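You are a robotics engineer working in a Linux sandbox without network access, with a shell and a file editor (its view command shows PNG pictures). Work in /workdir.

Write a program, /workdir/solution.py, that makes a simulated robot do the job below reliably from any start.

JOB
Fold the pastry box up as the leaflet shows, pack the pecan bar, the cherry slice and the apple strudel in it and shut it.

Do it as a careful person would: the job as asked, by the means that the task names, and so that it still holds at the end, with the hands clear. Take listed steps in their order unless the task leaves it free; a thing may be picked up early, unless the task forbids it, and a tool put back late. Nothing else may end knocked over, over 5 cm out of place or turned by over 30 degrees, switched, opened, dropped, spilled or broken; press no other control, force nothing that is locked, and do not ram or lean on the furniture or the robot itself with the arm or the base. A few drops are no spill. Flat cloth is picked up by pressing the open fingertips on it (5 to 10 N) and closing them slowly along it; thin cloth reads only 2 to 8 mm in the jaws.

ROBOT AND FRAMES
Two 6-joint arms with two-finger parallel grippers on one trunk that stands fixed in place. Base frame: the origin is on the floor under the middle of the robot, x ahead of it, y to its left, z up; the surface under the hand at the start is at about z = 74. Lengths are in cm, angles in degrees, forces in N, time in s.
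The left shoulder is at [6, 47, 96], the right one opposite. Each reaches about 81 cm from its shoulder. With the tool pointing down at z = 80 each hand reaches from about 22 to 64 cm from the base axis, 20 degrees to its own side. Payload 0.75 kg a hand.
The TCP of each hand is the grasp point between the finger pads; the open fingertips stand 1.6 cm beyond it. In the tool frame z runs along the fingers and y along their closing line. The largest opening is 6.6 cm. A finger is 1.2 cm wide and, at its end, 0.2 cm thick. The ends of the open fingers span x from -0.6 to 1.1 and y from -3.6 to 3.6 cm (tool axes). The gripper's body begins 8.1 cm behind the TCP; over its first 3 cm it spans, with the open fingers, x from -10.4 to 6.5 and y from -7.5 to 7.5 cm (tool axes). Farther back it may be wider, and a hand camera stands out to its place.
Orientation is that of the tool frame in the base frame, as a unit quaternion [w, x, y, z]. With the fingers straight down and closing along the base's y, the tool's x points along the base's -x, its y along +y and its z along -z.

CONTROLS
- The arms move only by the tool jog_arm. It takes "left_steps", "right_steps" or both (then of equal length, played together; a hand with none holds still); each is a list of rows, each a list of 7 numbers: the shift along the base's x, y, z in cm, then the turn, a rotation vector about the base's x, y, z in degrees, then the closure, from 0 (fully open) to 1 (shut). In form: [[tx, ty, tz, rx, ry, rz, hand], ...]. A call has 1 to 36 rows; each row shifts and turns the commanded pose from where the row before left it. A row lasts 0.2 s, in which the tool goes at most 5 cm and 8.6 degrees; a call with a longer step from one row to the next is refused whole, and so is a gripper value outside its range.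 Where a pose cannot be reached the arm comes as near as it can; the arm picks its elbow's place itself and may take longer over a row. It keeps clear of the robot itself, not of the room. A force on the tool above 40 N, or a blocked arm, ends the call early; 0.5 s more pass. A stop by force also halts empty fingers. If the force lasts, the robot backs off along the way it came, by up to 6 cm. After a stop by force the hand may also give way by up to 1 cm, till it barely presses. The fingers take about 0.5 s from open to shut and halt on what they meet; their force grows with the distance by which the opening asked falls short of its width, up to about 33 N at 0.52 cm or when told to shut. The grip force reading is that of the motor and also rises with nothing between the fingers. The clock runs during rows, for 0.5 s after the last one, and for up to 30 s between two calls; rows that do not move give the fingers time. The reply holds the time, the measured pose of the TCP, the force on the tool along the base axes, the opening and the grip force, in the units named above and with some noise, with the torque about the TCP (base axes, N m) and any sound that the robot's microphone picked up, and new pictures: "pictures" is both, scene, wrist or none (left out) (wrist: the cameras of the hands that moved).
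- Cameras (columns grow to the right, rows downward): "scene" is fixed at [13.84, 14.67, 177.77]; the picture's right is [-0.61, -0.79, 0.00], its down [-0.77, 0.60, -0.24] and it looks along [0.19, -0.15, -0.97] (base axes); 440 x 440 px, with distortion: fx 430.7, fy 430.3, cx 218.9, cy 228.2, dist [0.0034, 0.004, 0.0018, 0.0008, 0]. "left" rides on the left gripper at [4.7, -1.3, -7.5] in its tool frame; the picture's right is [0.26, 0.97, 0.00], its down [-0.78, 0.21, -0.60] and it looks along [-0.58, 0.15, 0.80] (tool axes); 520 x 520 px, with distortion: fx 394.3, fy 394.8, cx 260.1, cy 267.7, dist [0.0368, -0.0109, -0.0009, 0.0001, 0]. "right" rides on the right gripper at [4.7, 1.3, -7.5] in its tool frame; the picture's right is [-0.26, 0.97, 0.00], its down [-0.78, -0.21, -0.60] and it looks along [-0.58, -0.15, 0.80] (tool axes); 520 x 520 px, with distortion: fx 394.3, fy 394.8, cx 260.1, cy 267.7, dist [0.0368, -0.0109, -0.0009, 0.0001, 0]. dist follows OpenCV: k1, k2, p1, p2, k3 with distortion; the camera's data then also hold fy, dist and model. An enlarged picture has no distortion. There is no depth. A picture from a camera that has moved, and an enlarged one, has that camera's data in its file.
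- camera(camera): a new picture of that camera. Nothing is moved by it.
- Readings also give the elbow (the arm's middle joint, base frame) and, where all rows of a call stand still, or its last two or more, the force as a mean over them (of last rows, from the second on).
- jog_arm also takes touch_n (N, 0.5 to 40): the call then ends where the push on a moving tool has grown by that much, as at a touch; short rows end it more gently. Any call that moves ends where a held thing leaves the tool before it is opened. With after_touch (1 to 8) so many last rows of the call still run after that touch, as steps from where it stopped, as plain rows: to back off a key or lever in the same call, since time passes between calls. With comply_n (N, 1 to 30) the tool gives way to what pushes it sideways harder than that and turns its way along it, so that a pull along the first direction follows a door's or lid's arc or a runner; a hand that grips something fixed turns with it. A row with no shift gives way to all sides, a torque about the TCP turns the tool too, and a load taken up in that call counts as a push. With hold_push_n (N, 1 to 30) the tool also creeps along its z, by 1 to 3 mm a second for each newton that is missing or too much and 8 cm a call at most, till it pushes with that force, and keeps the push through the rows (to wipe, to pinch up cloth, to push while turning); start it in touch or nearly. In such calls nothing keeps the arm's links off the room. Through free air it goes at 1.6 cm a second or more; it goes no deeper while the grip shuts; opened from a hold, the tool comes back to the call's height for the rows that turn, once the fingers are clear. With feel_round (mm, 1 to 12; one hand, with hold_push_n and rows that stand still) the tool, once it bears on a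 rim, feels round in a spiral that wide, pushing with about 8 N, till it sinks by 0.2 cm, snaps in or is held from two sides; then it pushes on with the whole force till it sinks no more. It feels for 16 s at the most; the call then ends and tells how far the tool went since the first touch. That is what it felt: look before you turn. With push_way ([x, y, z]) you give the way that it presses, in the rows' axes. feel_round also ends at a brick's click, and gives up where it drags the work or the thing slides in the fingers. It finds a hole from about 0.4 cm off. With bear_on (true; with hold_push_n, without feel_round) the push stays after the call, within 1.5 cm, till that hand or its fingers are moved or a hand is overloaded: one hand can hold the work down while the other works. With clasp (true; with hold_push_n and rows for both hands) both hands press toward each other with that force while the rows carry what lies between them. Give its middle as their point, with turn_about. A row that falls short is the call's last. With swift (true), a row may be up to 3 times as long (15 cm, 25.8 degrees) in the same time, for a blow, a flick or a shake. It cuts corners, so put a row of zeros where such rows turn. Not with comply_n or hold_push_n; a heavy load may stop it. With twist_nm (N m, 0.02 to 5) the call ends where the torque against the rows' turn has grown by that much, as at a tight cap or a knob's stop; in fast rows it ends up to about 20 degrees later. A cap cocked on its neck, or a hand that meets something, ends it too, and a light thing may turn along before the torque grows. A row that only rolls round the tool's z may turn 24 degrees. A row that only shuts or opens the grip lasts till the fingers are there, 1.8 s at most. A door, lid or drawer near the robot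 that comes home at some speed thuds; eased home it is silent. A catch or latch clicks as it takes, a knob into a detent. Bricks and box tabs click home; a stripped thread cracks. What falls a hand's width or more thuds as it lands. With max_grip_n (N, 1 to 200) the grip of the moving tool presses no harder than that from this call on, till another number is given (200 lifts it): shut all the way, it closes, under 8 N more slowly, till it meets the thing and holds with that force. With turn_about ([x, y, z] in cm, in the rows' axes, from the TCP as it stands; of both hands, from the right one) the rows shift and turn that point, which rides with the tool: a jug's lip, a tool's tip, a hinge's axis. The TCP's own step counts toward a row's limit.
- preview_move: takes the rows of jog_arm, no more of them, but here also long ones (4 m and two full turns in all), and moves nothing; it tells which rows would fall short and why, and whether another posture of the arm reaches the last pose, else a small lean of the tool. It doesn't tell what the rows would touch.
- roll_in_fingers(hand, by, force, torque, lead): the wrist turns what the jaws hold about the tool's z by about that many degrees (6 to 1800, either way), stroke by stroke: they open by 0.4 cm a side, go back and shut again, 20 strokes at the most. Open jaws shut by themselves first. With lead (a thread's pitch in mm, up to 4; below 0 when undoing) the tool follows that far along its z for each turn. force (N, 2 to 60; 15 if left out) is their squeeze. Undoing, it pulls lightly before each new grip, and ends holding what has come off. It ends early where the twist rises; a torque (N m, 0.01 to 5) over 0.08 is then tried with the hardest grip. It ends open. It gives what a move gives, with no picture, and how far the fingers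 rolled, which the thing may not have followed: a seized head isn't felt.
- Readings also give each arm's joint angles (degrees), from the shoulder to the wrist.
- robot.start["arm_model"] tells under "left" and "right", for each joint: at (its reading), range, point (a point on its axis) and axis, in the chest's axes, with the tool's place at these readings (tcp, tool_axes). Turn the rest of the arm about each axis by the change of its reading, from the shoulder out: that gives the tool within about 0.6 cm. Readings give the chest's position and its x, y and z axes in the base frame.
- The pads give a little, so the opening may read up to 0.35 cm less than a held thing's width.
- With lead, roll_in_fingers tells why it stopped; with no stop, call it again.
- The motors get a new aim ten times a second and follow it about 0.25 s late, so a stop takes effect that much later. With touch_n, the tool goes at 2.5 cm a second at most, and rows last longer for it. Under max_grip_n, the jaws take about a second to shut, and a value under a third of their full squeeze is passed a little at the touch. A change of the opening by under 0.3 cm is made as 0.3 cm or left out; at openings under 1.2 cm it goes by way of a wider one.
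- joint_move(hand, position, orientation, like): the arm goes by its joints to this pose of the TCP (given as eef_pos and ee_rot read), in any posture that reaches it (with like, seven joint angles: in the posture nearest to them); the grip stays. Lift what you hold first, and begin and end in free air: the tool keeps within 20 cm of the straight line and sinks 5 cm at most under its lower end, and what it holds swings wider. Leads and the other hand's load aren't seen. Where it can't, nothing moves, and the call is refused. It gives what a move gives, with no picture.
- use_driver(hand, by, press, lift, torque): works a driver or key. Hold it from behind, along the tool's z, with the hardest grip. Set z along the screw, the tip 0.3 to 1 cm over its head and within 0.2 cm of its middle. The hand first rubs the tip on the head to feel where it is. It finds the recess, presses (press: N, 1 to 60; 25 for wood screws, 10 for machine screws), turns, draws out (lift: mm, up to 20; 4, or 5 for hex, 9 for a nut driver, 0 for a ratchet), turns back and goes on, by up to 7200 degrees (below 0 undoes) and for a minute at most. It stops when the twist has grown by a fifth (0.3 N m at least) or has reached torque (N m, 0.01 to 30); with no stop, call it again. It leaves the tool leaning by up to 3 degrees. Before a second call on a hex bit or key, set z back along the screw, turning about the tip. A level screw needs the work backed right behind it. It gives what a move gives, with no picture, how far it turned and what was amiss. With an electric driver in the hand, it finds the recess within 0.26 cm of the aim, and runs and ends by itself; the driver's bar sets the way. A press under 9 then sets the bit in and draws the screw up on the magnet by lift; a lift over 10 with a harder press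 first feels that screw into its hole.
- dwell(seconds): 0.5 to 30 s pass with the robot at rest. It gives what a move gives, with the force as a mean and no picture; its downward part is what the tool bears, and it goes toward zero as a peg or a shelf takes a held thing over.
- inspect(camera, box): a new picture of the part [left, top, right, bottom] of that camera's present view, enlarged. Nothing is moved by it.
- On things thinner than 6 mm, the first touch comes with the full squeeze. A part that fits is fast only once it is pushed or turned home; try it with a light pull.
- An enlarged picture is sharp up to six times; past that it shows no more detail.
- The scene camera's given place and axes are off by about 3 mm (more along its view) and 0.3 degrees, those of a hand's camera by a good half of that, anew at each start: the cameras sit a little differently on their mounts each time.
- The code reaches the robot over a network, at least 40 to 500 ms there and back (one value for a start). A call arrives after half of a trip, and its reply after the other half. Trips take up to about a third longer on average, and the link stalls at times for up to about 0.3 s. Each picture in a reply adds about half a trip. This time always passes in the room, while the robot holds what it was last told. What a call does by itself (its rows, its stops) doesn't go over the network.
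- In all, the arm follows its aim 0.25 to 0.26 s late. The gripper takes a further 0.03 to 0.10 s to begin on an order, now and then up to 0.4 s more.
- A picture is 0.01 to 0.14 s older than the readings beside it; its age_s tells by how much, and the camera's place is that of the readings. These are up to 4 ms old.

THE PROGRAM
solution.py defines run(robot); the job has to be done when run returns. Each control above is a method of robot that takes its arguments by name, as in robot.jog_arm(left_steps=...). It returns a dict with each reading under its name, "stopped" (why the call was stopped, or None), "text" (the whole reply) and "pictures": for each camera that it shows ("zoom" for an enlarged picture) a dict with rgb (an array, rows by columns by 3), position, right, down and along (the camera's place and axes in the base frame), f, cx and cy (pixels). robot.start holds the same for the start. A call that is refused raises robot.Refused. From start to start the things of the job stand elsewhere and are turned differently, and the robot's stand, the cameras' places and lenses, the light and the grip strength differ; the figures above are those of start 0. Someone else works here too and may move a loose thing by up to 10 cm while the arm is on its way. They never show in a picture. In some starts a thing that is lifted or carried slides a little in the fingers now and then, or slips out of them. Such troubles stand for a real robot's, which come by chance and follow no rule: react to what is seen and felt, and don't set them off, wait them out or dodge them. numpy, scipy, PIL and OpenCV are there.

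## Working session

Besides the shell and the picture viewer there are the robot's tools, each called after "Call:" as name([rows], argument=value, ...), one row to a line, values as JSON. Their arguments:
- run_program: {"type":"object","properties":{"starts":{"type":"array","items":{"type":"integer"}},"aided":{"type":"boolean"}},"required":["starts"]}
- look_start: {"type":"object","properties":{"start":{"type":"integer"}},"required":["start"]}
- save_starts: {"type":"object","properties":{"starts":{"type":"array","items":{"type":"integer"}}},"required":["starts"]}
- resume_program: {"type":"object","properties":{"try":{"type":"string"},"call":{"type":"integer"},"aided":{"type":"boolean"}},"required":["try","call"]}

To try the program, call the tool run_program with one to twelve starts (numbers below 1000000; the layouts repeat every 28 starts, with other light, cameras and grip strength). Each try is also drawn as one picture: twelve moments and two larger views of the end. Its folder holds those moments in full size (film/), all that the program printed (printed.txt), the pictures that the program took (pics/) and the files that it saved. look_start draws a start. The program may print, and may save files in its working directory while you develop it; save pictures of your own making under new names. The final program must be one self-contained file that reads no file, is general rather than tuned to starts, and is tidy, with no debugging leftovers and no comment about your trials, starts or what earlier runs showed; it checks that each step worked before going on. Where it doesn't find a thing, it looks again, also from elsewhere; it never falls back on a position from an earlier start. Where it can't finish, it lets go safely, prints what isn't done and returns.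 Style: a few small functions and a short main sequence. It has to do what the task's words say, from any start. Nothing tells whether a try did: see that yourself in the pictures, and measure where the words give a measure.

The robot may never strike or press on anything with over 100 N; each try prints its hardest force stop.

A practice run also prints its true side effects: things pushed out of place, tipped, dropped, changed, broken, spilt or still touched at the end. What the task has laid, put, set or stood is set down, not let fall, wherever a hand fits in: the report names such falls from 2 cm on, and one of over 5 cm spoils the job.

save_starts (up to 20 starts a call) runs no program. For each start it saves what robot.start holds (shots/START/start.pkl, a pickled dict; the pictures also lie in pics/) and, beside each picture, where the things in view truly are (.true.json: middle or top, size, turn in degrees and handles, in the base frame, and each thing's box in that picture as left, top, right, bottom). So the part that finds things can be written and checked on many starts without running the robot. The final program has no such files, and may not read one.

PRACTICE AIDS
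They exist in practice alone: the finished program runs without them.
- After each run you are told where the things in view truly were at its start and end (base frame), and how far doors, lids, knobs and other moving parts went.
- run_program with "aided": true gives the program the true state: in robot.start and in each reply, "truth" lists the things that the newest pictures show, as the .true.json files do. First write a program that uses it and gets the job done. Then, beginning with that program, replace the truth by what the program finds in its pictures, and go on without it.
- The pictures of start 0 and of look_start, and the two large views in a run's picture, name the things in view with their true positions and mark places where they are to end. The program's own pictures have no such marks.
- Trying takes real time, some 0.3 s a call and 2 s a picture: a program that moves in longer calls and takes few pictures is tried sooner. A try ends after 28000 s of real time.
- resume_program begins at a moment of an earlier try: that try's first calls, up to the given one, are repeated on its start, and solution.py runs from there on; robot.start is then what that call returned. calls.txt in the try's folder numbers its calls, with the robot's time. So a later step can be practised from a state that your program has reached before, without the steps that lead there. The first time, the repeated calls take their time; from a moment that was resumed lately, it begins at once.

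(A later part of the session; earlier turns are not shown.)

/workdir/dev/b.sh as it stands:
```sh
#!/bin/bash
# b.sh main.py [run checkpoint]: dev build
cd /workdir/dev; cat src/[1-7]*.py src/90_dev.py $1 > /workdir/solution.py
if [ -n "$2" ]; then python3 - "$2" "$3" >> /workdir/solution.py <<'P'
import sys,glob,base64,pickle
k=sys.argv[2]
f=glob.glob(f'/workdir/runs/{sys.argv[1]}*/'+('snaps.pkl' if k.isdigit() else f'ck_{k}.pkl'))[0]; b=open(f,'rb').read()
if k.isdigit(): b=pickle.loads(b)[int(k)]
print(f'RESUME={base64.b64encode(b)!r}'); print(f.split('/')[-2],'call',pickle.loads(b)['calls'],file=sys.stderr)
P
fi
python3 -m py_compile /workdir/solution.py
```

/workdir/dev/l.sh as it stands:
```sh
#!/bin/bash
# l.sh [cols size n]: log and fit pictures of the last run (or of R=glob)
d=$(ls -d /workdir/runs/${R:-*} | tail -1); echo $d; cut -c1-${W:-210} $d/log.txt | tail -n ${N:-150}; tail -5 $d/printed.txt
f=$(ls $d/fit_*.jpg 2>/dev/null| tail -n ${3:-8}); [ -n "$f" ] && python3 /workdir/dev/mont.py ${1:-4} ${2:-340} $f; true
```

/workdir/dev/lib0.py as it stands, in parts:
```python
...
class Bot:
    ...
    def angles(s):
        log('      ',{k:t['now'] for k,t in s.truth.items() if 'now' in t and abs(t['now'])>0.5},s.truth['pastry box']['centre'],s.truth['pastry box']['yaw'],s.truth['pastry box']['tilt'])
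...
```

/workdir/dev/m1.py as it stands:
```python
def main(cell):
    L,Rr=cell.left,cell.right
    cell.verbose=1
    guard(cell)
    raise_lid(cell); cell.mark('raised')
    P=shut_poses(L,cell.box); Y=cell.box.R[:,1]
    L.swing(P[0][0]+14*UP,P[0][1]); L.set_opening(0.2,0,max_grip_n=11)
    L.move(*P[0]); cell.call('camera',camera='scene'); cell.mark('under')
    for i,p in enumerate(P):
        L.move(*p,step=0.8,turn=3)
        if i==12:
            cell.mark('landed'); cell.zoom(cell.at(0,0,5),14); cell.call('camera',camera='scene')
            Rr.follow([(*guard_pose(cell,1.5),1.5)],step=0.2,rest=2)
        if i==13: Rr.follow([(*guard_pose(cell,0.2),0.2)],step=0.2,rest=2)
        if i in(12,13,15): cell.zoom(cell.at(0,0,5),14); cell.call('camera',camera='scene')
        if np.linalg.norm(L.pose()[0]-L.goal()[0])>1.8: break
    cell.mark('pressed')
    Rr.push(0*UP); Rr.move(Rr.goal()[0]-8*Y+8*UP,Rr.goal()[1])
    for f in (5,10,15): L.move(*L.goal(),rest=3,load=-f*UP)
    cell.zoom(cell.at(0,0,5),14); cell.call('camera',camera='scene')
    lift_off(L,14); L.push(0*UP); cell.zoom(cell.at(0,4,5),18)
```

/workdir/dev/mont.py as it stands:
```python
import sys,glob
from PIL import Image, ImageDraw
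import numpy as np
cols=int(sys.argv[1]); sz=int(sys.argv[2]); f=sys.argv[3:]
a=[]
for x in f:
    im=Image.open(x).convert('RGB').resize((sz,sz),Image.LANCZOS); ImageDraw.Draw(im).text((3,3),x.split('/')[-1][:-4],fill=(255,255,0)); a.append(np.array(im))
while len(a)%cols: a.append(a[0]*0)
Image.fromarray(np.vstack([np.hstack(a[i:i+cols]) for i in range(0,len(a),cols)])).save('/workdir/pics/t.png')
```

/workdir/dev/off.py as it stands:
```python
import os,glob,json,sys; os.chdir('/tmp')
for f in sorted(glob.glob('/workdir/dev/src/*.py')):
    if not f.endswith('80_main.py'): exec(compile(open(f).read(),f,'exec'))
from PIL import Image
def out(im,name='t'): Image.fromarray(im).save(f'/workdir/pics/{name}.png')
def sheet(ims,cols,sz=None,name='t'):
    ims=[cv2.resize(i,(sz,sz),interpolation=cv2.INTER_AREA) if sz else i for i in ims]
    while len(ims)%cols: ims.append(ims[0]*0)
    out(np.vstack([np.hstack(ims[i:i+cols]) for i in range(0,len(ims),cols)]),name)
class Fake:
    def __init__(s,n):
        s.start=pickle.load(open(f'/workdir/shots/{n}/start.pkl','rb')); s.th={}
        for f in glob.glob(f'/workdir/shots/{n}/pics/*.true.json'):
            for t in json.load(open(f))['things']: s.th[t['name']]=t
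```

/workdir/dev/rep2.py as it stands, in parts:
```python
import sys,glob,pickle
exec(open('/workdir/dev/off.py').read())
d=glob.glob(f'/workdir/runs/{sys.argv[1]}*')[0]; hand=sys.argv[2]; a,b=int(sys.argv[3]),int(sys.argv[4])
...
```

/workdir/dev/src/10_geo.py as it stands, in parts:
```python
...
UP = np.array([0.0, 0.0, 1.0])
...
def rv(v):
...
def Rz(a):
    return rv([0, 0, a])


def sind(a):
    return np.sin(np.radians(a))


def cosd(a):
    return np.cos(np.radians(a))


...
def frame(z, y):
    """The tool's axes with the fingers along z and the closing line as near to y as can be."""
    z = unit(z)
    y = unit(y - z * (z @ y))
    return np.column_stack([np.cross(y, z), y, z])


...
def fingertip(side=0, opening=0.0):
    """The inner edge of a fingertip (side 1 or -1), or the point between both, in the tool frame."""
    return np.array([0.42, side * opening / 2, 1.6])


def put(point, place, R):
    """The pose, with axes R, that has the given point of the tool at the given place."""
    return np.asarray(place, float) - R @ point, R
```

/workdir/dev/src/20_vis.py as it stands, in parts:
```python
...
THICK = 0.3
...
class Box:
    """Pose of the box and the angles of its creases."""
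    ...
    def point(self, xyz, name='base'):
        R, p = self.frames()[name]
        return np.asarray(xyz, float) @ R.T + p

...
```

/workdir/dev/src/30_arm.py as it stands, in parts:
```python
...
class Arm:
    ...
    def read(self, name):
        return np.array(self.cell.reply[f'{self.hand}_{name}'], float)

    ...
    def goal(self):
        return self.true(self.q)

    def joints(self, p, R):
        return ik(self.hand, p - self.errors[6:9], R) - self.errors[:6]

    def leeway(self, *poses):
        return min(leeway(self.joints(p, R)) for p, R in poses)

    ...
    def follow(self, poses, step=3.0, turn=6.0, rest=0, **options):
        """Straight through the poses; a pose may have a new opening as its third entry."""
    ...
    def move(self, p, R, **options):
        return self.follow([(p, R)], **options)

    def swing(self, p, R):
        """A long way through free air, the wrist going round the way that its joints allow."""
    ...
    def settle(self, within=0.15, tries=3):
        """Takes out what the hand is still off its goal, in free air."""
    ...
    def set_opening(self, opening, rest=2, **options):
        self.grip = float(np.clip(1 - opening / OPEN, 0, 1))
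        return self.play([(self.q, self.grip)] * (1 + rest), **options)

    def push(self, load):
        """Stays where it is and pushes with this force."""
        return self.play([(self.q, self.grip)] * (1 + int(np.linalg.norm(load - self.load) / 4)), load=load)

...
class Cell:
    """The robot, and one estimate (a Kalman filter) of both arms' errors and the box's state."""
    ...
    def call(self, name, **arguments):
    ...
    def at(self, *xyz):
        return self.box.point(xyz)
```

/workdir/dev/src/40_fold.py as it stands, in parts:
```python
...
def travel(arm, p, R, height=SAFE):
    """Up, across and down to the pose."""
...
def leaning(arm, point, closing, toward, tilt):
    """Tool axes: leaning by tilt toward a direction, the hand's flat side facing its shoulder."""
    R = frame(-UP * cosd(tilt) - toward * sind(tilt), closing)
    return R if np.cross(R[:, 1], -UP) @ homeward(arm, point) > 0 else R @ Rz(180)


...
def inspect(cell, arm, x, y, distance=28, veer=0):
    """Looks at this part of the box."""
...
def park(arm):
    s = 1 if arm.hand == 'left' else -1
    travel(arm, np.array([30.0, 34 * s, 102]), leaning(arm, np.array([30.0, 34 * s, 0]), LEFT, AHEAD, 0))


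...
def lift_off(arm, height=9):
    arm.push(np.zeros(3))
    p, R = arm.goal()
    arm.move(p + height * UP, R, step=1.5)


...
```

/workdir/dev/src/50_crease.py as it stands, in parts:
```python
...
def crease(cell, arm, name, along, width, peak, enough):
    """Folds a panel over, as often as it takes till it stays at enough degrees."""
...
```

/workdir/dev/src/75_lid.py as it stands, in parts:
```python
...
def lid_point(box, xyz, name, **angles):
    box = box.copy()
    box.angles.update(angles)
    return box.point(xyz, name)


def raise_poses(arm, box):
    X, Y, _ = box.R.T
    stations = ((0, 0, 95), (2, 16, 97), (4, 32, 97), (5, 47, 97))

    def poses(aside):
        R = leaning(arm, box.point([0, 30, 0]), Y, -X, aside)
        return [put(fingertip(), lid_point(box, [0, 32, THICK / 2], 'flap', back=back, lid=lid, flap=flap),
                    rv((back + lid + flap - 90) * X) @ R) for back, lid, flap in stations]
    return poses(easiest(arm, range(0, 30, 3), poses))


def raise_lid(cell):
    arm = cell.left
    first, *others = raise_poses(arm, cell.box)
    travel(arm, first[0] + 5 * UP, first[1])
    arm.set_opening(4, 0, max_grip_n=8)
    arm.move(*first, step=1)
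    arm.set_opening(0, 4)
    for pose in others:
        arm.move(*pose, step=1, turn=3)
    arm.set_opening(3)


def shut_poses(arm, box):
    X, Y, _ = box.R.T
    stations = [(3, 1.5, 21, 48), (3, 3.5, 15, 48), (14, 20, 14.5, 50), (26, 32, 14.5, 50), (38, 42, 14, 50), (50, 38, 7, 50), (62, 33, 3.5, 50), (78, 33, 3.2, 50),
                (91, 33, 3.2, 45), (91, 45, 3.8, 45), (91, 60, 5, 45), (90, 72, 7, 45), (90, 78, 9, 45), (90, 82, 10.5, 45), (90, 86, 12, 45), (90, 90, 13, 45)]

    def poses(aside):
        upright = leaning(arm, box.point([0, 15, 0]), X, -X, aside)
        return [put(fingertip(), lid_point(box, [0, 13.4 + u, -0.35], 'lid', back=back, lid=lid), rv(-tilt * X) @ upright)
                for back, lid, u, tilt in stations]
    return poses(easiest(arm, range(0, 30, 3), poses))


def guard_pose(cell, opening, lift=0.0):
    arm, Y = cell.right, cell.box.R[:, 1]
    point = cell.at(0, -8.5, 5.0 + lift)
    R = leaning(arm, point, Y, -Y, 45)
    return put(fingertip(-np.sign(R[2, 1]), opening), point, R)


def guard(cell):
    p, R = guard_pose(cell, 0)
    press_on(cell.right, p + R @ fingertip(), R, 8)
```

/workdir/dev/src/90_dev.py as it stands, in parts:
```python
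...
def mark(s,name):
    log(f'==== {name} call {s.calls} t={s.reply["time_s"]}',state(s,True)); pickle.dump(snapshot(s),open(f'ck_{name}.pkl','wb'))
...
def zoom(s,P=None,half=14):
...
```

```bash
cd /workdir/dev; N=48 ./l.sh 4 340 8
```

```text
/workdir/runs/067_start15
681r 0.0,-8.6,12.9 e0.0,-0.1,-0.1 F-5,-5,2 w6.56/0  front=89.5 top=79.2 inner=99.7 flap=93.7 left=88.6 LFE=89.6 LBE=93.6 LW=83.6 right=88.6 RFE=89.6 RBE=93.4 RW=86.7 @42.4,2.0,-2 
682r 0.2,-8.4,13.0 e0.2,0.1,-0.0 F-1,0,2 w0.19/0   
683r 0.1,-8.5,6.0 e0.1,-0.0,-0.0 F0,1,4 w0.19/0   
684r 0.1,-8.5,5.2 e0.1,0.0,0.2 F-5,-5,8 w0.16/0  front=89.9 
685r 0.1,-8.4,5.1 e0.1,0.1,0.1 F-2,-2,14 w0.06/0  front=90.4 
686l -0.1,29.9,12.5 e-0.1,-0.2,0.1 F1,-0,3 w6.59/0   
687l -0.1,30.0,7.1 e-0.1,-0.0,0.1 F1,-0,3 w6.59/0   
688l -0.1,30.0,6.9 e-0.1,-0.0,-0.0 F1,-1,3 w4.19/0   
689l -0.1,30.0,2.0 e-0.1,-0.1,0.1 F2,-0,3 w3.90/0   
690l -0.4,30.1,1.9 e-0.4,0.1,-0.1 F-4,2,6 w0.26/8  flap=95.6 
691l -0.1,28.8,7.1 e-0.1,0.2,-0.0 F-7,6,2 w0.26/8  back=8.4 lid=8.2 flap=98.7 
692l 0.1,26.3,11.6 e0.1,0.5,-0.0 F-6,9,2 w0.26/8  back=13.4 lid=19.7 flap=100.9 
693l 0.2,22.6,14.7 e0.2,0.4,0.0 F-8,10,4 w0.26/8  back=8.3 lid=42.6 flap=99.2 
694l -0.2,22.0,14.6 e-0.2,-0.2,-0.1 F-6,6,3 w2.94/0  lid=9.3 flap=93.9 
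==== raised call 694 t=1266.7 front=90.4 top=79.2 inner=99.7 lid=9.3 flap=93.9 left=88.7 LFE=89.6 LBE=93.6 LW=83.6 right=88.7 RFE=89.6 RBE=93.4 RW=86.7 @42.6,2.1,-2
695l -0.9,30.7,14.8 e-0.0,-4.5,-0.7 F12,-3,-2 w2.94/0   
696l -0.1,34.5,15.5 e-0.1,0.1,-0.1 F9,1,-3 w2.94/0   
697l -0.1,34.4,15.5 e-0.2,0.1,-0.0 F2,-1,-4 w0.19/0   
698l -0.2,34.5,1.5 e-0.2,0.1,-0.0 F-5,-1,4 w0.19/0   
==== under call 699 t=1283.3 front=90.5 top=79.2 inner=99.7 lid=9.4 flap=93.9 left=88.7 LFE=89.6 LBE=93.6 LW=83.6 right=88.7 RFE=89.6 RBE=93.4 RW=86.7 @42.6,2.1,-2
700l -0.1,34.5,1.4 e-0.1,0.1,-0.1 F-5,-1,3 w0.19/0   
701l 0.3,30.0,1.4 e0.2,1.6,-0.2 F4,8,-4 w0.22/1  lid=9.1 
702l 0.3,26.7,8.9 e0.3,1.1,0.0 F5,3,-4 w0.19/0  lid=36.9 
703l 0.1,21.3,14.0 e0.1,0.2,-0.1 F0,0,-6 w0.19/0  back=11.3 lid=50.0 
704l 0.4,15.7,16.8 e0.4,0.3,0.2 F-1,1,-4 w0.19/0  back=13.3 lid=70.4 
705l 0.3,12.9,10.6 e0.3,0.4,0.1 F-5,4,3 w0.19/0  back=11.8 lid=84.0 
706l 0.6,12.0,7.7 e0.6,0.8,0.1 F-6,7,5 w0.19/0  back=10.9 lid=94.2 RBE=94.2 
707l 2.1,12.0,7.7 e2.0,2.8,-0.0 F-6,15,6 w0.19/0  back=11.2 LBE=95.1 RBE=95.3 
==== pressed call 707 t=1300.6 front=90.6 top=79.2 inner=99.7 back=11.2 lid=94.1 flap=93.9 left=88.7 LFE=89.6 LBE=95.1 LW=83.5 right=88.7 RFE=89.6 RBE=95.3 RW=86.7 @42.8,2.0,-3
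708r 0.2,-8.5,5.1 e0.2,0.0,0.1 F-4,-6,8 w0.13/0  LBE=95.4 
709r 0.1,-16.5,12.8 e0.1,0.0,-0.2 F7,6,-5 w0.19/0  front=89.5 back=5.3 lid=80.7 LBE=93.9 RBE=93.7 @42.6,-3.3,-2 
710l 0.1,9.3,7.4 e0.0,0.1,-0.3 F-1,1,2 w0.19/0  lid=80.3 
711l -0.2,9.5,6.8 e-0.2,0.3,-0.9 F-1,2,2 w0.19/0  lid=78.1 
712l -0.4,9.7,6.3 e-0.4,0.5,-1.4 F-1,2,3 w0.19/0  lid=76.1 
715l -0.2,9.5,6.5 e-0.2,0.3,-1.2 F1,1,-5 w0.19/0  lid=77.9 
716l 0.0,9.3,21.7 e0.0,0.1,-0.0 F1,-2,-5 w0.19/0  lid=44.7 
717l 0.1,9.2,21.8 e0.0,0.0,0.1 F2,-0,-5 w0.19/0   
==== end call 718 t 1314.6 front=89.5 top=79.2 inner=99.7 back=5.3 lid=44.7 flap=93.9 left=88.7 LFE=89.6 LBE=93.9 LW=83.5 right=88.7 RFE=89.6 RBE=93.7 RW=86.7 @42.6,-3.3,-2
```

View /workdir/pics/t.png

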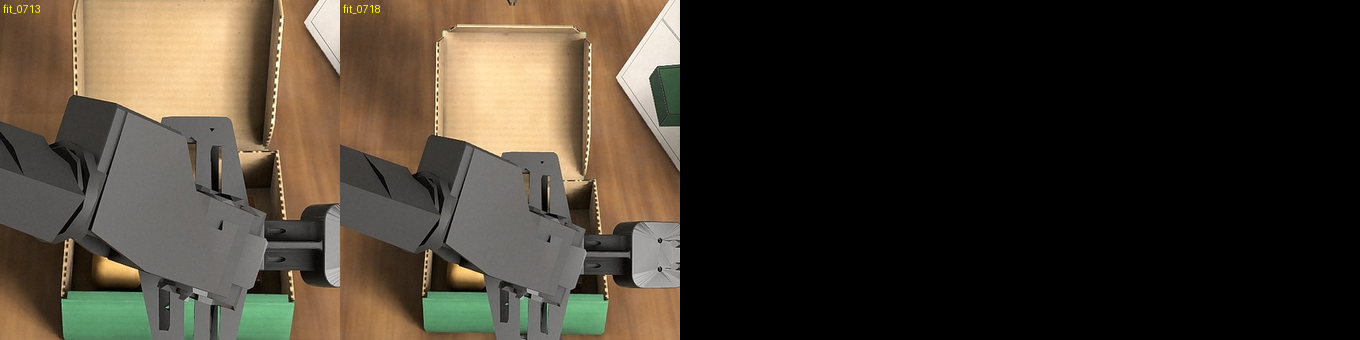

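```bash
cd /workdir/dev; cat > t.py <<'P'
exec(open('/workdir/dev/off.py').read())
cell=Cell(Fake(15)); L=cell.left
for x,y,yaw in ((42.4,2,-2),(40,9,-10),(40,4,0),(40,0,0)):
    b=Box([x,y,74],Rz(yaw)); b.angles.update(flap=96); X,Y,_=b.R.T
    for aside in (20,30,40,46):
      for flip in (0,180):
        R=leaning(L,b.point([0,30,0]),Y,-X,aside)@Rz(flip)
        st=((0,0,95),(10,10,97),(25,18,97),(40,22,97),(55,24,97),(65,25,97),(75,25,97),(85,25,97))
        P=[put(fingertip(),lid_point(b,[-2,32,.15],'flap',back=k,lid=l,flap=f),rv((k+l+f-90)*X)@R) for k,l,f in st]
        print(x,y,aside,flip,[round(L.leeway(p)) for p in P],R[:,0].round(1),L.joints(*P[0]).round(),L.joints(*P[5]).round())
P
python3 t.py
```

```text
42.4 2 20 0 [17, 48, 38, 15, -2, -12, -15, -19] [-0.9  0.  -0.3] [ 30.  22. 126. -40.  21.  63.] [ 64.  82.  11. -96. 132.  -4.]
42.4 2 20 180 [17, 49, 39, 16, -2, -12, -15, -19] [ 0.9 -0.   0.3] [  31.   22.  127.  -42.   21. -114.] [ 65.  82.  11. -96. 133. 176.]
42.4 2 30 0 [15, 45, 42, 24, 8, -1, -15, -18] [-0.9  0.  -0.5] [ 33.  21. 132. -85.  19. 110.] [ 66.  71.  35. -87. 125.  11.]
42.4 2 30 180 [15, 45, 43, 24, 8, 1, -15, -18] [ 0.9 -0.   0.5] [ 34.  22. 134. -89.  19. -65.] [  67.   68.   40.  -85.  125. -166.]
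42.4 2 40 0 [24, 43, 45, 31, 17, 10, -2, -18] [-0.8  0.  -0.6] [  36.   23.  138. -119.   28.  147.] [ 68.  60.  56. -83. 116.  21.]
42.4 2 40 180 [25, 43, 45, 31, 17, 10, 0, -18] [ 0.8 -0.   0.6] [  37.   24.  139. -121.   29.  -30.] [  69.   58.   59.  -82.  116. -156.]
42.4 2 46 0 [17, 44, 46, 35, 21, 15, 5, -9] [-0.7  0.  -0.7] [  38.   26.  140. -128.   37.  158.] [ 69.  55.  65. -83. 111.  26.]
42.4 2 46 180 [34, 44, 46, 35, 22, 15, 7, -5] [ 0.7 -0.   0.7] [  39.   27.  141. -129.   38.  -19.] [  70.   54.   68.  -83.  111. -153.]
40 9 20 0 [9, 38, 49, 30, 13, 4, -2, -5] [-0.9  0.2 -0.3] [ 16.  20. 129. -31.  13.  35.] [ 64.  54.  69. -76. 122.  33.]
40 9 20 180 [8, 38, 50, 30, 13, 4, -2, -6] [ 0.9 -0.2  0.3] [  16.   20.  131.  -35.   12. -142.] [  65.   53.   72.  -75.  122. -145.]
40 9 30 0 [5, 32, 52, 37, 21, 12, 6, 2] [-0.9  0.2 -0.5] [  16.   20.  137. -127.    9.  131.] [ 66.  48.  81. -78. 114.  37.]
40 9 30 180 [7, 32, 53, 37, 21, 12, 6, 1] [ 0.9 -0.2  0.5] [  17.   20.  138. -134.   11.  -42.] [  67.   47.   83.  -77.  114. -142.]
40 9 40 0 [11, 32, 51, 43, 28, 20, 14, 9] [-0.8  0.1 -0.6] [  17.   22.  143. -161.   25.  164.] [ 68.  43.  92. -81. 106.  41.]
40 9 40 180 [13, 32, 49, 43, 28, 20, 14, 9] [ 0.8 -0.1  0.6] [  17.   23.  144. -162.   27.  -14.] [  68.   42.   94.  -81.  106. -138.]
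40 9 46 0 [5, 35, 46, 46, 32, 24, 18, 14] [-0.7  0.1 -0.7] [  17.   25.  146. -166.   37.  170.] [ 69.  40.  98. -84. 102.  43.]
40 9 46 180 [9, 34, 44, 46, 32, 24, 18, 14] [ 0.7 -0.1  0.7] [  17.   26.  147. -166.   39.   -9.] [  69.   39.  100.  -83.  102. -136.]
40 4 20 0 [15, 50, 39, 16, -2, -9, -16, -19] [-0.9  0.  -0.3] [ 31.  18. 134. -48.  19.  74.] [ 65.  73.  29. -87. 135.   9.]
40 4 20 180 [15, 49, 40, 16, -2, -10, -15, -19] [0.9 0.  0.3] [  31.   18.  136.  -51.   19. -102.] [  66.   70.   35.  -83.  136. -167.]
40 4 30 0 [16, 45, 45, 23, 7, -1, -8, -19] [-0.9  0.  -0.5] [ 34.  18. 140. -95.  20. 123.] [ 68.  63.  50. -80. 127.  21.]
40 4 30 180 [17, 45, 46, 23, 7, -1, -4, -19] [0.9 0.  0.5] [ 35.  18. 142. -98.  21. -52.] [  68.   61.   54.  -78.  127. -157.]
40 4 40 0 [21, 44, 48, 29, 15, 8, 4, -9] [-0.8  0.  -0.6] [  38.   21.  145. -121.   32.  154.] [ 70.  55.  65. -79. 118.  28.]
40 4 40 180 [29, 43, 49, 30, 15, 8, 3, -6] [0.8 0.  0.6] [  39.   22.  146. -123.   33.  -23.] [  70.   54.   68.  -78.  118. -151.]
40 4 46 0 [11, 40, 49, 33, 19, 13, 9, -1] [-0.7  0.  -0.7] [  40.   24.  148. -128.   41.  164.] [ 71.  52.  73. -79. 113.  31.]
40 4 46 180 [30, 39, 49, 33, 19, 13, 8, -2] [0.7 0.  0.7] [  41.   26.  148. -129.   42.  -13.] [  72.   50.   76.  -79.  113. -148.]
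40 0 20 0 [19, 49, 35, 10, -8, -12, -15, -18] [-0.9  0.  -0.3] [ 37.  20. 129. -44.  23.  75.] [ 67.  82.  11. -96. 137.  -5.]
40 0 20 180 [19, 49, 35, 11, -7, -12, -15, -18] [0.9 0.  0.3] [  38.   20.  131.  -46.   23. -102.] [ 67.  82.  11. -96. 137. 175.]
40 0 30 0 [19, 49, 41, 18, 2, -12, -15, -18] [-0.9  0.  -0.5] [ 41.  20. 135. -81.  23. 116.] [ 69.  82.  11. -95. 129.  -4.]
40 0 30 180 [19, 49, 41, 19, 2, -5, -15, -18] [0.9 0.  0.5] [ 42.  21. 136. -84.  23. -60.] [  70.   75.   25.  -89.  130. -175.]
40 0 40 0 [28, 48, 44, 26, 11, 5, -15, -18] [-0.8  0.  -0.6] [  45.   23.  140. -108.   32.  146.] [ 71.  65.  46. -84. 121.  17.]
40 0 40 180 [29, 48, 44, 26, 11, 5, -8, -18] [0.8 0.  0.6] [  46.   24.  141. -110.   33.  -31.] [  72.   62.   51.  -82.  121. -161.]
40 0 46 0 [17, 47, 45, 30, 16, 10, -1, -17] [-0.7  0.  -0.7] [  48.   26.  142. -116.   40.  158.] [ 73.  59.  57. -82. 116.  22.]
40 0 46 180 [35, 46, 45, 30, 16, 10, 1, -17] [0.7 0.  0.7] [  48.   27.  143. -117.   41.  -20.] [  73.   57.   61.  -81.  116. -156.]
```

```bash
cd /workdir/dev; python3 - <<'P'
s=open('src/75_lid.py').read()
a=s.index('def raise_poses'); b=s.index('def shut_poses')
s=s[:a]+'''def raise_poses(arm, box):
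    X, Y, _ = box.R.T
    R = frame(-UP * cosd(40) - Y * sind(40), X)
    R = R if R[2, 0] < 0 else R @ Rz(180)
    return [put(fingertip(), lid_point(box, [-9.4, 22.4, THICK / 2], 'left wing', back=back, lid=back / 20, **{'left wing': 91}),
                rv(0.85 * back * X) @ R) for back in np.linspace(0, 80, 7)]


def raise_lid(cell):
    arm = cell.left
    first, *others = raise_poses(arm, cell.box)
    travel(arm, first[0] + 6 * UP, first[1])
    arm.set_opening(4, 0, max_grip_n=6)
    arm.move(first[0] + 2 * UP, first[1], step=1)
    arm.settle()
    arm.move(*first, step=1)
    arm.set_opening(0, 4)
    for pose in others:
        arm.move(*pose, step=1, turn=3)
    arm.set_opening(4)


'''+s[b:]
a=s.index('    stations = [(3, 1.5'); b=s.index('(91, 33, 3.2, 45)')
s=s[:a]+'''    stations = [(8, 0, 20, 58), (20, 0, 12, 58), (40, 5, 11, 58), (52, 14, 10, 56), (60, 24, 9, 54), (66, 28, 5, 52), (72, 30, 3.5, 50), (80, 32, 3.2, 48),
                '''+s[b:]
open('src/75_lid.py','w').write(s)
P
cat > t.py <<'P'
exec(open('/workdir/dev/off.py').read())
cell=Cell(Fake(15)); L=cell.left
for x,y,yaw in ((42.4,2,-2),(40,9,-10),(40,4,0),(40,0,0)):
    b=Box([x,y,74],Rz(yaw)); b.angles.update(flap=96)
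    P=raise_poses(L,b); print(x,y,[round(L.leeway(p)) for p in P],L.joints(*P[0]).round(),L.joints(*P[-1]).round())
    P=shut_poses(L,b); print('  shut',[round(L.leeway(p)) for p in P],P[-1][1][:,2],P[0][1][:,0])
P
python3 t.py; sed -i 's/L.swing(P\[0\]\[0\]+14\*UP,P\[0\]\[1\]);/L.move(L.goal()[0]+8*UP,L.goal()[1]); L.swing(P[0][0]+17*UP+3*Y,P[0][1]);/' m1.py; sed -i 's/^    guard(cell)/    guard(cell); cell.call("camera",camera="scene")/' m1.py; ./b.sh m1.py 064 680
```

```text
42.4 2 [32, 31, 35, 47, 49, 39, 26] [  16.   27.  129.   76.   40. -143.] [ 58.  43.  60. -15. 100. -33.]
  shut [26, 31, 40, 45, 44, 39, 37, 37, 36, 36, 34, 32, 30, 28, 26, 24] [-0.02 -0.71 -0.71] [ 0.02  0.53 -0.85]
40 9 [29, 40, 39, 45, 55, 52, 41] [   2.   28.  126.   57.   49. -146.] [ 56.  27.  89. -19.  85. -39.]
  shut [23, 30, 39, 43, 45, 40, 39, 39, 40, 39, 39, 37, 36, 35, 33, 31] [-0.12 -0.7  -0.71] [ 0.09  0.52 -0.85]
40 4 [24, 28, 31, 44, 54, 45, 30] [  15.   24.  138.   83.   39. -151.] [ 60.  37.  71. -14.  96. -29.]
  shut [20, 24, 35, 44, 47, 43, 40, 38, 36, 35, 34, 33, 32, 31, 30, 29] [ 0.   -0.71 -0.71] [ 0.    0.53 -0.85]
40 0 [27, 26, 31, 45, 49, 39, 23] [  23.   25.  135.   88.   36. -148.] [ 62.  45.  57. -13. 103. -28.]
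  shut [20, 26, 37, 46, 44, 40, 38, 36, 33, 33, 32, 31, 31, 29, 27, 24] [ 0.   -0.71 -0.71] [ 0.    0.53 -0.85]064_start15 call 680
```

Call:
resume_program(try="064_start15", call=680, aided=true)

```text
start 15: the program ran to its end; ended at 1343 s after 64 calls; force stops 0; side effects: none; picture: runs/068_start15/film.png
truly, at the start (base frame, cm): pastry box middle [40.1, 19.1, 74.1], turned 15.0 degrees; pecan bar middle [47.5, -34.0, 75.6], turned 115.0 degrees; pastry box inside top [40.1, 19.3, 74.3], turned 15.0 degrees; cherry slice middle [44.4, -27.3, 75.5], turned 115.0 degrees; apple strudel middle [41.2, -20.6, 75.8], turned 113.0 degrees; pastry box front wall middle [42.9, 8.3, 74.1], turned to -0.0 degrees (shut 90.0, open 0.0); pastry box left side middle [29.8, 16.4, 74.1], turned to 0.0 degrees (shut 90.0, open 0.0); pastry box wall top middle [43.6, 5.8, 74.1], turned to -0.0 degrees (shut 90.0, open 0.0); pastry box left front ear middle [32.7, 5.4, 74.1], turned to -0.0 degrees (shut 90.0, open 0.0); pastry box inner wall middle [44.2, 3.3, 74.1], turned to -0.0 degrees (shut 90.0, open 0.0); pastry box right side middle [50.4, 21.8, 74.1], turned to 0.0 degrees (shut 90.0, open 0.0); pastry box back wall middle [37.3, 29.9, 74.1], turned to -0.0 degrees (shut 90.0, open 0.0); pastry box right front ear middle [53.3, 10.7, 74.1], turned to -0.0 degrees (shut 90.0, open 0.0); pastry box left back ear middle [27.0, 27.2, 74.1], turned to 0.0 degrees (shut 90.0, open 0.0); pastry box right back ear middle [47.6, 32.5, 74.1], turned to 0.0 degrees (shut 90.0, open 0.0); pastry box lid middle [34.6, 40.2, 74.1], turned to 0.0 degrees (shut 90.0, open 0.0)
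truly, at the end (base frame, cm): pastry box middle [42.0, 1.3, 74.1], turned -3.0 degrees; pecan bar middle [46.8, 1.7, 75.5], turned 177.0 degrees; pastry box wall top middle [41.7, -7.3, 78.7], turned to 79.3 degrees (shut 90.0, open 0.0); pastry box front wall middle [41.6, -7.6, 76.4], turned to 89.5 degrees (shut 90.0, open 0.0); pastry box inner wall middle [41.7, -6.9, 76.6], turned to 99.7 degrees (shut 90.0, open 0.0); pastry box lid flap middle [41.7, -6.4, 76.2], turned to 93.8 degrees (shut 90.0, open 0.0); pastry box lid middle [42.1, 1.8, 78.3], turned to 92.0 degrees (shut 90.0, open 0.0); baking tray middle [44.4, -27.3, 74.5], turned 115.0 degrees; pastry box right lid wing middle [50.1, 1.2, 76.6], turned to 87.6 degrees (shut 90.0, open 0.0); pastry box left lid wing middle [34.0, 1.9, 76.6], turned to 87.6 degrees (shut 90.0, open 0.0); pastry box right side middle [50.5, 0.9, 76.4], turned to 89.5 degrees (shut 90.0, open 0.0); pastry box left side middle [33.6, 1.7, 76.4], turned to 89.5 degrees (shut 90.0, open 0.0); pastry box back wall middle [42.4, 10.2, 76.4], turned to 90.2 degrees (shut 90.0, open 0.0); pastry box right back ear middle [48.3, 9.5, 76.4], turned to 93.3 degrees (shut 90.0, open 0.0); pastry box left back ear middle [36.5, 10.0, 76.4], turned to 93.4 degrees (shut 90.0, open 0.0); box leaflet middle [71.7, 11.9, 87.3], turned -75.0 degrees
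truly, parts that move: pastry box front wall turns from 90 (shut) to 0 (open) degrees: -0 at the start, -0 to 90.6 on the way, 89.5 at the end; pastry box left side turns from 90 (shut) to 0 (open) degrees: 0 at the start, 0 to 89.5 on the way, 89.5 at the end; pastry box wall top turns from 90 (shut) to 0 (open) degrees: -0 at the start, -0 to 79.3 on the way, 79.3 at the end; pastry box left front ear turns from 90 (shut) to 0 (open) degrees: -0 at the start, -0 to -0 on the way, -0 at the end; pastry box inner wall turns from 90 (shut) to 0 (open) degrees: -0 at the start, -0 to 99.7 on the way, 99.7 at the end; pastry box right side turns from 90 (shut) to 0 (open) degrees: 0 at the start, 0 to 89.5 on the way, 89.5 at the end; pastry box back wall turns from 90 (shut) to 0 (open) degrees: -0 at the start, -0 to 90.8 on the way, 90.2 at the end; pastry box right front ear turns from 90 (shut) to 0 (open) degrees: -0 at the start, -0 to -0 on the way, -0 at the end
```

```bash
cd /workdir/dev; N=48 ./l.sh 3 400 6
```

```text
/workdir/runs/068_start15
690l -8.2,22.5,3.5 e-0.3,0.1,-0.1 F-3,1,3 w3.90/0   
691l -7.8,22.4,3.6 e0.1,0.0,0.0 F-5,1,4 w3.90/0   
692l -7.8,22.4,3.6 e0.1,0.0,0.0 F-6,0,2 w3.90/0   
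693l -7.6,22.4,1.6 e0.3,0.0,0.0 F-3,2,3 w3.90/0   
694l -7.6,22.4,1.5 e0.3,-0.0,-0.1 F-3,1,3 w0.22/16  LW=89.7 
695l -7.8,21.8,4.7 e0.1,0.1,-0.1 F1,-0,-8 w0.22/16  back=10.9 z74.3 tilt1 
696l -7.9,20.5,7.5 e0.1,0.3,-0.2 F2,1,-8 w0.22/16  back=19.9 lid=5.3 LW=90.2 z74.4 tilt1 
697l -7.9,18.6,9.9 e0.1,0.5,-0.2 F-7,7,-0 w0.22/16  back=32.7 lid=6.1 LW=90.7 z74.3 tilt1 
698l -7.9,15.8,11.7 e0.1,0.4,-0.4 F-7,8,0 w0.22/16  front=89.6 back=48.6 
699l -7.8,12.9,13.0 e0.1,0.5,-0.3 F-6,10,-1 w0.22/16  back=63.2 lid=5.0 
700l -7.8,9.6,13.5 e0.2,0.4,-0.2 F-8,12,0 w0.22/16  back=77.5 
701l -8.1,9.2,13.5 e-0.1,0.0,-0.2 F-6,6,2 w4.03/0  back=17.0 lid=-2.6 LW=83.7 
==== raised call 701 t=1278.5 front=89.5 top=79.2 inner=99.7 back=17.0 lid=-2.6 flap=93.7 left=88.7 LFE=89.6 LBE=93.6 LW=83.7 right=88.7 RFE=89.6 RBE=93.4 RW=86.7 @42.4,2.1,-1
702l -8.1,9.0,21.0 e-0.1,-0.1,-0.7 F2,-2,-3 w4.03/0   
703l -0.5,34.9,20.2 e-0.4,-1.4,0.2 F8,3,-2 w4.03/0   
704l 0.1,36.4,20.2 e0.0,0.2,0.1 F8,3,-3 w4.03/0   
705l 0.0,36.4,20.3 e0.0,0.1,0.2 F4,0,-3 w0.29/0   
706l 0.0,33.4,3.2 e-0.0,0.1,0.1 F-5,-1,4 w0.29/0   
==== under call 707 t=1294.8 front=89.7 top=79.2 inner=99.7 back=17.0 flap=93.7 left=88.7 LFE=89.6 LBE=93.6 LW=83.7 right=88.7 RFE=89.6 RBE=93.4 RW=86.7 @42.4,2.1,-1
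708l 0.0,33.4,3.1 e0.0,0.1,0.0 F-5,-0,4 w0.29/0   
709l 0.0,24.8,5.4 e0.0,0.2,0.1 F5,-0,-6 w0.29/0  back=28.9 
710l 0.1,20.6,10.6 e0.1,0.1,0.1 F1,0,-6 w0.29/0  back=44.7 
711l 0.2,16.4,12.6 e0.2,0.2,-0.0 F-0,1,-6 w0.29/0  back=59.3 lid=4.2 
712l 0.2,12.8,13.2 e0.2,0.2,0.2 F-6,4,1 w0.29/0  back=72.5 lid=6.4 
713l 0.3,11.2,9.5 e0.3,0.3,0.2 F-6,3,3 w0.29/0  back=77.4 
714l 0.4,10.4,8.2 e0.4,0.4,0.2 F-6,4,2 w0.29/0  back=81.7 
715l 0.4,9.3,8.0 e0.4,0.4,0.2 F-7,5,3 w0.29/0  back=89.5 
716l 0.9,8.5,7.8 e0.9,1.0,0.2 F-7,8,4 w0.29/0  back=90.7 lid=17.6 
717l 1.0,7.6,7.7 e1.0,1.2,0.0 F-7,9,3 w0.29/0  lid=30.0 LBE=94.0 RBE=94.0 
718l 1.0,5.7,7.7 e1.0,1.1,0.2 F-6,8,4 w0.29/0  lid=49.3 LBE=95.4 LW=85.2 RBE=95.4 
719l 0.8,3.1,7.6 e0.8,0.7,0.3 F-6,7,4 w0.26/0  lid=65.9 LBE=95.8 LW=86.6 RBE=95.8 
720l 0.6,0.6,7.4 e0.5,0.4,0.4 F-7,6,4 w0.29/0  lid=74.3 LW=86.9 
==== landed call 720 t=1316.7 front=89.8 top=79.2 inner=99.7 back=90.8 lid=74.3 flap=93.6 left=88.7 LFE=89.6 LBE=95.8 LW=86.9 right=88.7 RFE=89.6 RBE=95.8 RW=86.9 @42.4,2.1,-1
723r 0.2,-8.0,5.6 e0.2,-0.0,0.0 F-2,-2,6 w1.34/0  front=89.5 flap=109.3 
726l 0.9,-0.7,7.1 e0.9,0.7,0.4 F-6,8,6 w0.29/0  lid=78.2 flap=116.7 
727r 0.1,-8.2,5.1 e0.1,0.2,0.0 F-1,2,9 w0.03/0  lid=79.2 flap=97.5 RBE=94.5 
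730l 0.6,-2.7,6.4 e0.6,0.4,0.4 F-6,7,5 w0.29/0  lid=83.4 flap=100.0 
731l 0.9,-3.7,5.9 e0.8,0.5,0.7 F-6,9,6 w0.29/0  back=90.4 lid=86.5 flap=102.8 RBE=93.9 
==== pressed call 733 t=1327.5 front=89.4 top=79.3 inner=99.7 back=90.4 lid=86.5 flap=102.8 left=88.7 LFE=89.6 LBE=95.8 LW=87.3 right=88.7 RFE=89.6 RBE=93.9 RW=87.3 @42.5,2.0,-2
734r 0.1,-8.3,5.1 e0.1,0.1,-0.0 F-2,1,5 w0.00/0   
735r 0.1,-16.4,12.9 e0.1,0.0,-0.2 F7,4,-5 w0.19/0  back=88.0 lid=89.5 flap=93.8 RBE=90.6 @42.0,1.3,-3 
736l 0.3,-4.1,5.2 e0.2,-0.0,0.1 F-3,1,4 w0.26/0  back=88.5 lid=91.4 RBE=91.1 
737l 0.1,-4.0,4.7 e0.1,0.1,-0.4 F-1,1,9 w0.29/0  back=90.3 lid=92.0 left=89.5 right=89.5 RBE=93.4 
738l 0.0,-4.0,4.7 e0.0,0.1,-0.4 F-2,0,12 w0.29/0   
741l 0.1,-4.1,4.8 e0.1,-0.0,-0.4 F-2,1,-1 w0.29/0   
742l -0.0,-4.2,19.0 e-0.0,-0.1,-0.2 F1,-2,-6 w0.29/0   
743l -0.0,-4.2,19.0 e0.0,-0.1,-0.1 F3,-2,-5 w0.29/0   
==== end call 744 t 1342.1 front=89.5 top=79.3 inner=99.7 back=90.2 lid=92.0 flap=93.8 left=89.5 LFE=89.6 LBE=95.8 LW=87.6 right=89.5 RFE=89.6 RBE=93.3 RW=87.6 @42.0,1.3,-3
```

View /workdir/pics/t.png

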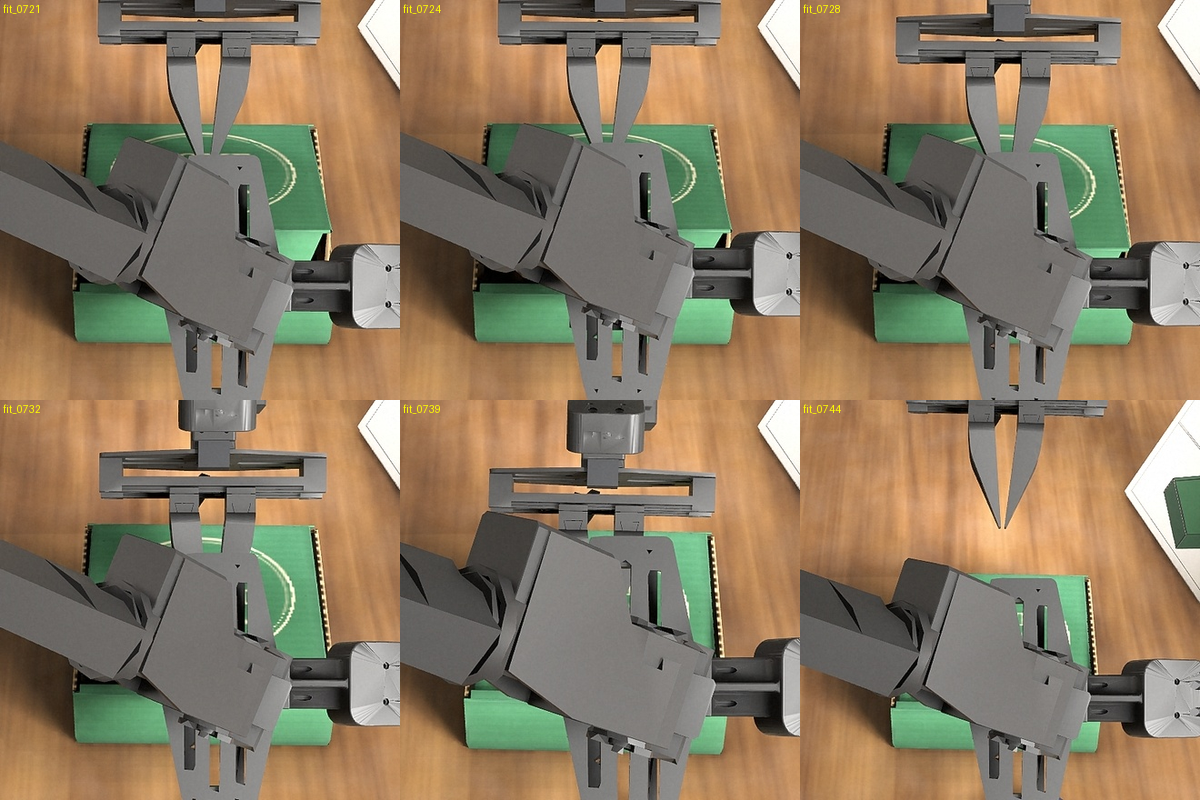

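```bash
cd /workdir/dev; cat > m1.py <<'P'
def main(cell):
    L,Rr=cell.left,cell.right
    for n in ('left wing','right wing'):
        cell.box.angles[n]=min(cell.box.angles[n],86); crease(cell,L,n,23,3.7,172,88)
    inspect(cell,L,0,22,34); cell.mark('wings')
    inspect(cell,Rr,0,0)
    guard(cell); cell.call("camera",camera="scene")
    raise_lid(cell); cell.mark('raised')
    P=shut_poses(L,cell.box); Y=cell.box.R[:,1]
    L.move(L.goal()[0]+8*UP,L.goal()[1]); L.swing(P[0][0]+17*UP+3*Y,P[0][1]); L.set_opening(0.2,0,max_grip_n=11)
    L.move(*P[0]); cell.call('camera',camera='scene'); cell.mark('under')
    cell.verbose=1
    for i,p in enumerate(P[:15]):
        L.move(*p,step=0.8,turn=3)
        if i==12:
            cell.mark('landed')
            Rr.follow([(*guard_pose(cell,1.2),1.2)],step=0.2,rest=2)
        if np.linalg.norm(L.pose()[0]-L.goal()[0])>1.8: break
    Rr.push(0*UP); Rr.move(Rr.goal()[0]-8*Y+8*UP,Rr.goal()[1]); park(Rr)
    cell.call('camera',camera='scene')
    for f in (5,10): L.move(*put(fingertip(),cell.at(0,-3,4.8),L.goal()[1]),rest=3,load=-f*UP)
    lift_off(L,14); L.push(0*UP); park(L); cell.zoom(cell.at(0,0,5),14); cell.mark('shut')
    for _ in range(2): cell.call('dwell',seconds=30); cell.zoom(cell.at(0,0,5),14); cell.mark('shut')
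P
./b.sh m1.py 062 rw
```

```text
062_start15 call 599
```

Call:
resume_program(try="062_start15", call=599, aided=true)

```text
start 15: the program ran to its end; ended at 1386 s after 117 calls; force stops 0; side effects: none; picture: runs/069_start15/film.png
truly, at the start (base frame, cm): pastry box middle [40.1, 19.1, 74.1], turned 15.0 degrees; pecan bar middle [47.5, -34.0, 75.6], turned 115.0 degrees; pastry box inside top [40.1, 19.3, 74.3], turned 15.0 degrees; cherry slice middle [44.4, -27.3, 75.5], turned 115.0 degrees; apple strudel middle [41.2, -20.6, 75.8], turned 113.0 degrees; pastry box front wall middle [42.9, 8.3, 74.1], turned to -0.0 degrees (shut 90.0, open 0.0); pastry box left side middle [29.8, 16.4, 74.1], turned to 0.0 degrees (shut 90.0, open 0.0); pastry box wall top middle [43.6, 5.8, 74.1], turned to -0.0 degrees (shut 90.0, open 0.0); pastry box left front ear middle [32.7, 5.4, 74.1], turned to -0.0 degrees (shut 90.0, open 0.0); pastry box inner wall middle [44.2, 3.3, 74.1], turned to -0.0 degrees (shut 90.0, open 0.0); pastry box right side middle [50.4, 21.8, 74.1], turned to 0.0 degrees (shut 90.0, open 0.0); pastry box back wall middle [37.3, 29.9, 74.1], turned to -0.0 degrees (shut 90.0, open 0.0); pastry box right front ear middle [53.3, 10.7, 74.1], turned to -0.0 degrees (shut 90.0, open 0.0); pastry box left back ear middle [27.0, 27.2, 74.1], turned to 0.0 degrees (shut 90.0, open 0.0); pastry box right back ear middle [47.6, 32.5, 74.1], turned to 0.0 degrees (shut 90.0, open 0.0); pastry box lid middle [34.6, 40.2, 74.1], turned to 0.0 degrees (shut 90.0, open 0.0)
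truly, at the end (base frame, cm): pastry box middle [41.4, 0.7, 74.1], turned -3.0 degrees; pecan bar middle [47.5, -34.0, 75.6], turned 115.0 degrees; pastry box inside top [41.4, 0.8, 74.3], turned -3.0 degrees; cherry slice middle [44.4, -27.3, 75.5], turned 115.0 degrees; apple strudel middle [41.2, -20.6, 75.8], turned 113.0 degrees; pastry box left lid wing middle [33.8, 8.6, 85.6], turned to 90.2 degrees (shut 90.0, open 0.0); pastry box lid middle [41.8, 10.0, 85.8], turned to 54.7 degrees (shut 90.0, open 0.0); pastry box lid flap middle [41.6, 5.9, 93.2], turned to 93.7 degrees (shut 90.0, open 0.0); baking tray middle [44.4, -27.3, 74.5], turned 115.0 degrees; pastry box right lid wing middle [49.5, 7.8, 85.6], turned to 96.9 degrees (shut 90.0, open 0.0); pastry box back wall middle [41.9, 11.0, 75.9], turned to 51.7 degrees (shut 90.0, open 0.0); pastry box wall top middle [40.9, -7.9, 78.7], turned to 79.1 degrees (shut 90.0, open 0.0); pastry box front wall middle [40.9, -8.3, 76.4], turned to 89.5 degrees (shut 90.0, open 0.0); pastry box inner wall middle [40.9, -7.5, 76.6], turned to 99.8 degrees (shut 90.0, open 0.0); pastry box right back ear middle [47.7, 9.0, 76.4], turned to 88.3 degrees (shut 90.0, open 0.0); pastry box left side middle [33.0, 1.1, 76.4], turned to 89.5 degrees (shut 90.0, open 0.0)
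truly, parts that move: pastry box front wall turns from 90 (shut) to 0 (open) degrees: -0 at the start, -0 to 90.7 on the way, 89.5 at the end; pastry box left side turns from 90 (shut) to 0 (open) degrees: 0 at the start, 0 to 89.5 on the way, 89.5 at the end; pastry box wall top turns from 90 (shut) to 0 (open) degrees: -0 at the start, -0 to 79.3 on the way, 79.1 at the end; pastry box left front ear turns from 90 (shut) to 0 (open) degrees: -0 at the start, -0 to -0 on the way, -0 at the end; pastry box inner wall turns from 90 (shut) to 0 (open) degrees: -0 at the start, -0 to 99.8 on the way, 99.8 at the end; pastry box right side turns from 90 (shut) to 0 (open) degrees: 0 at the start, 0 to 89.5 on the way, 89.5 at the end; pastry box back wall turns from 90 (shut) to 0 (open) degrees: -0 at the start, -0.1 to 90.8 on the way, 51.7 at the end; pastry box right front ear turns from 90 (shut) to 0 (open) degrees: -0 at the start, -0 to 89.6 on the way, 89.6 at the end
```

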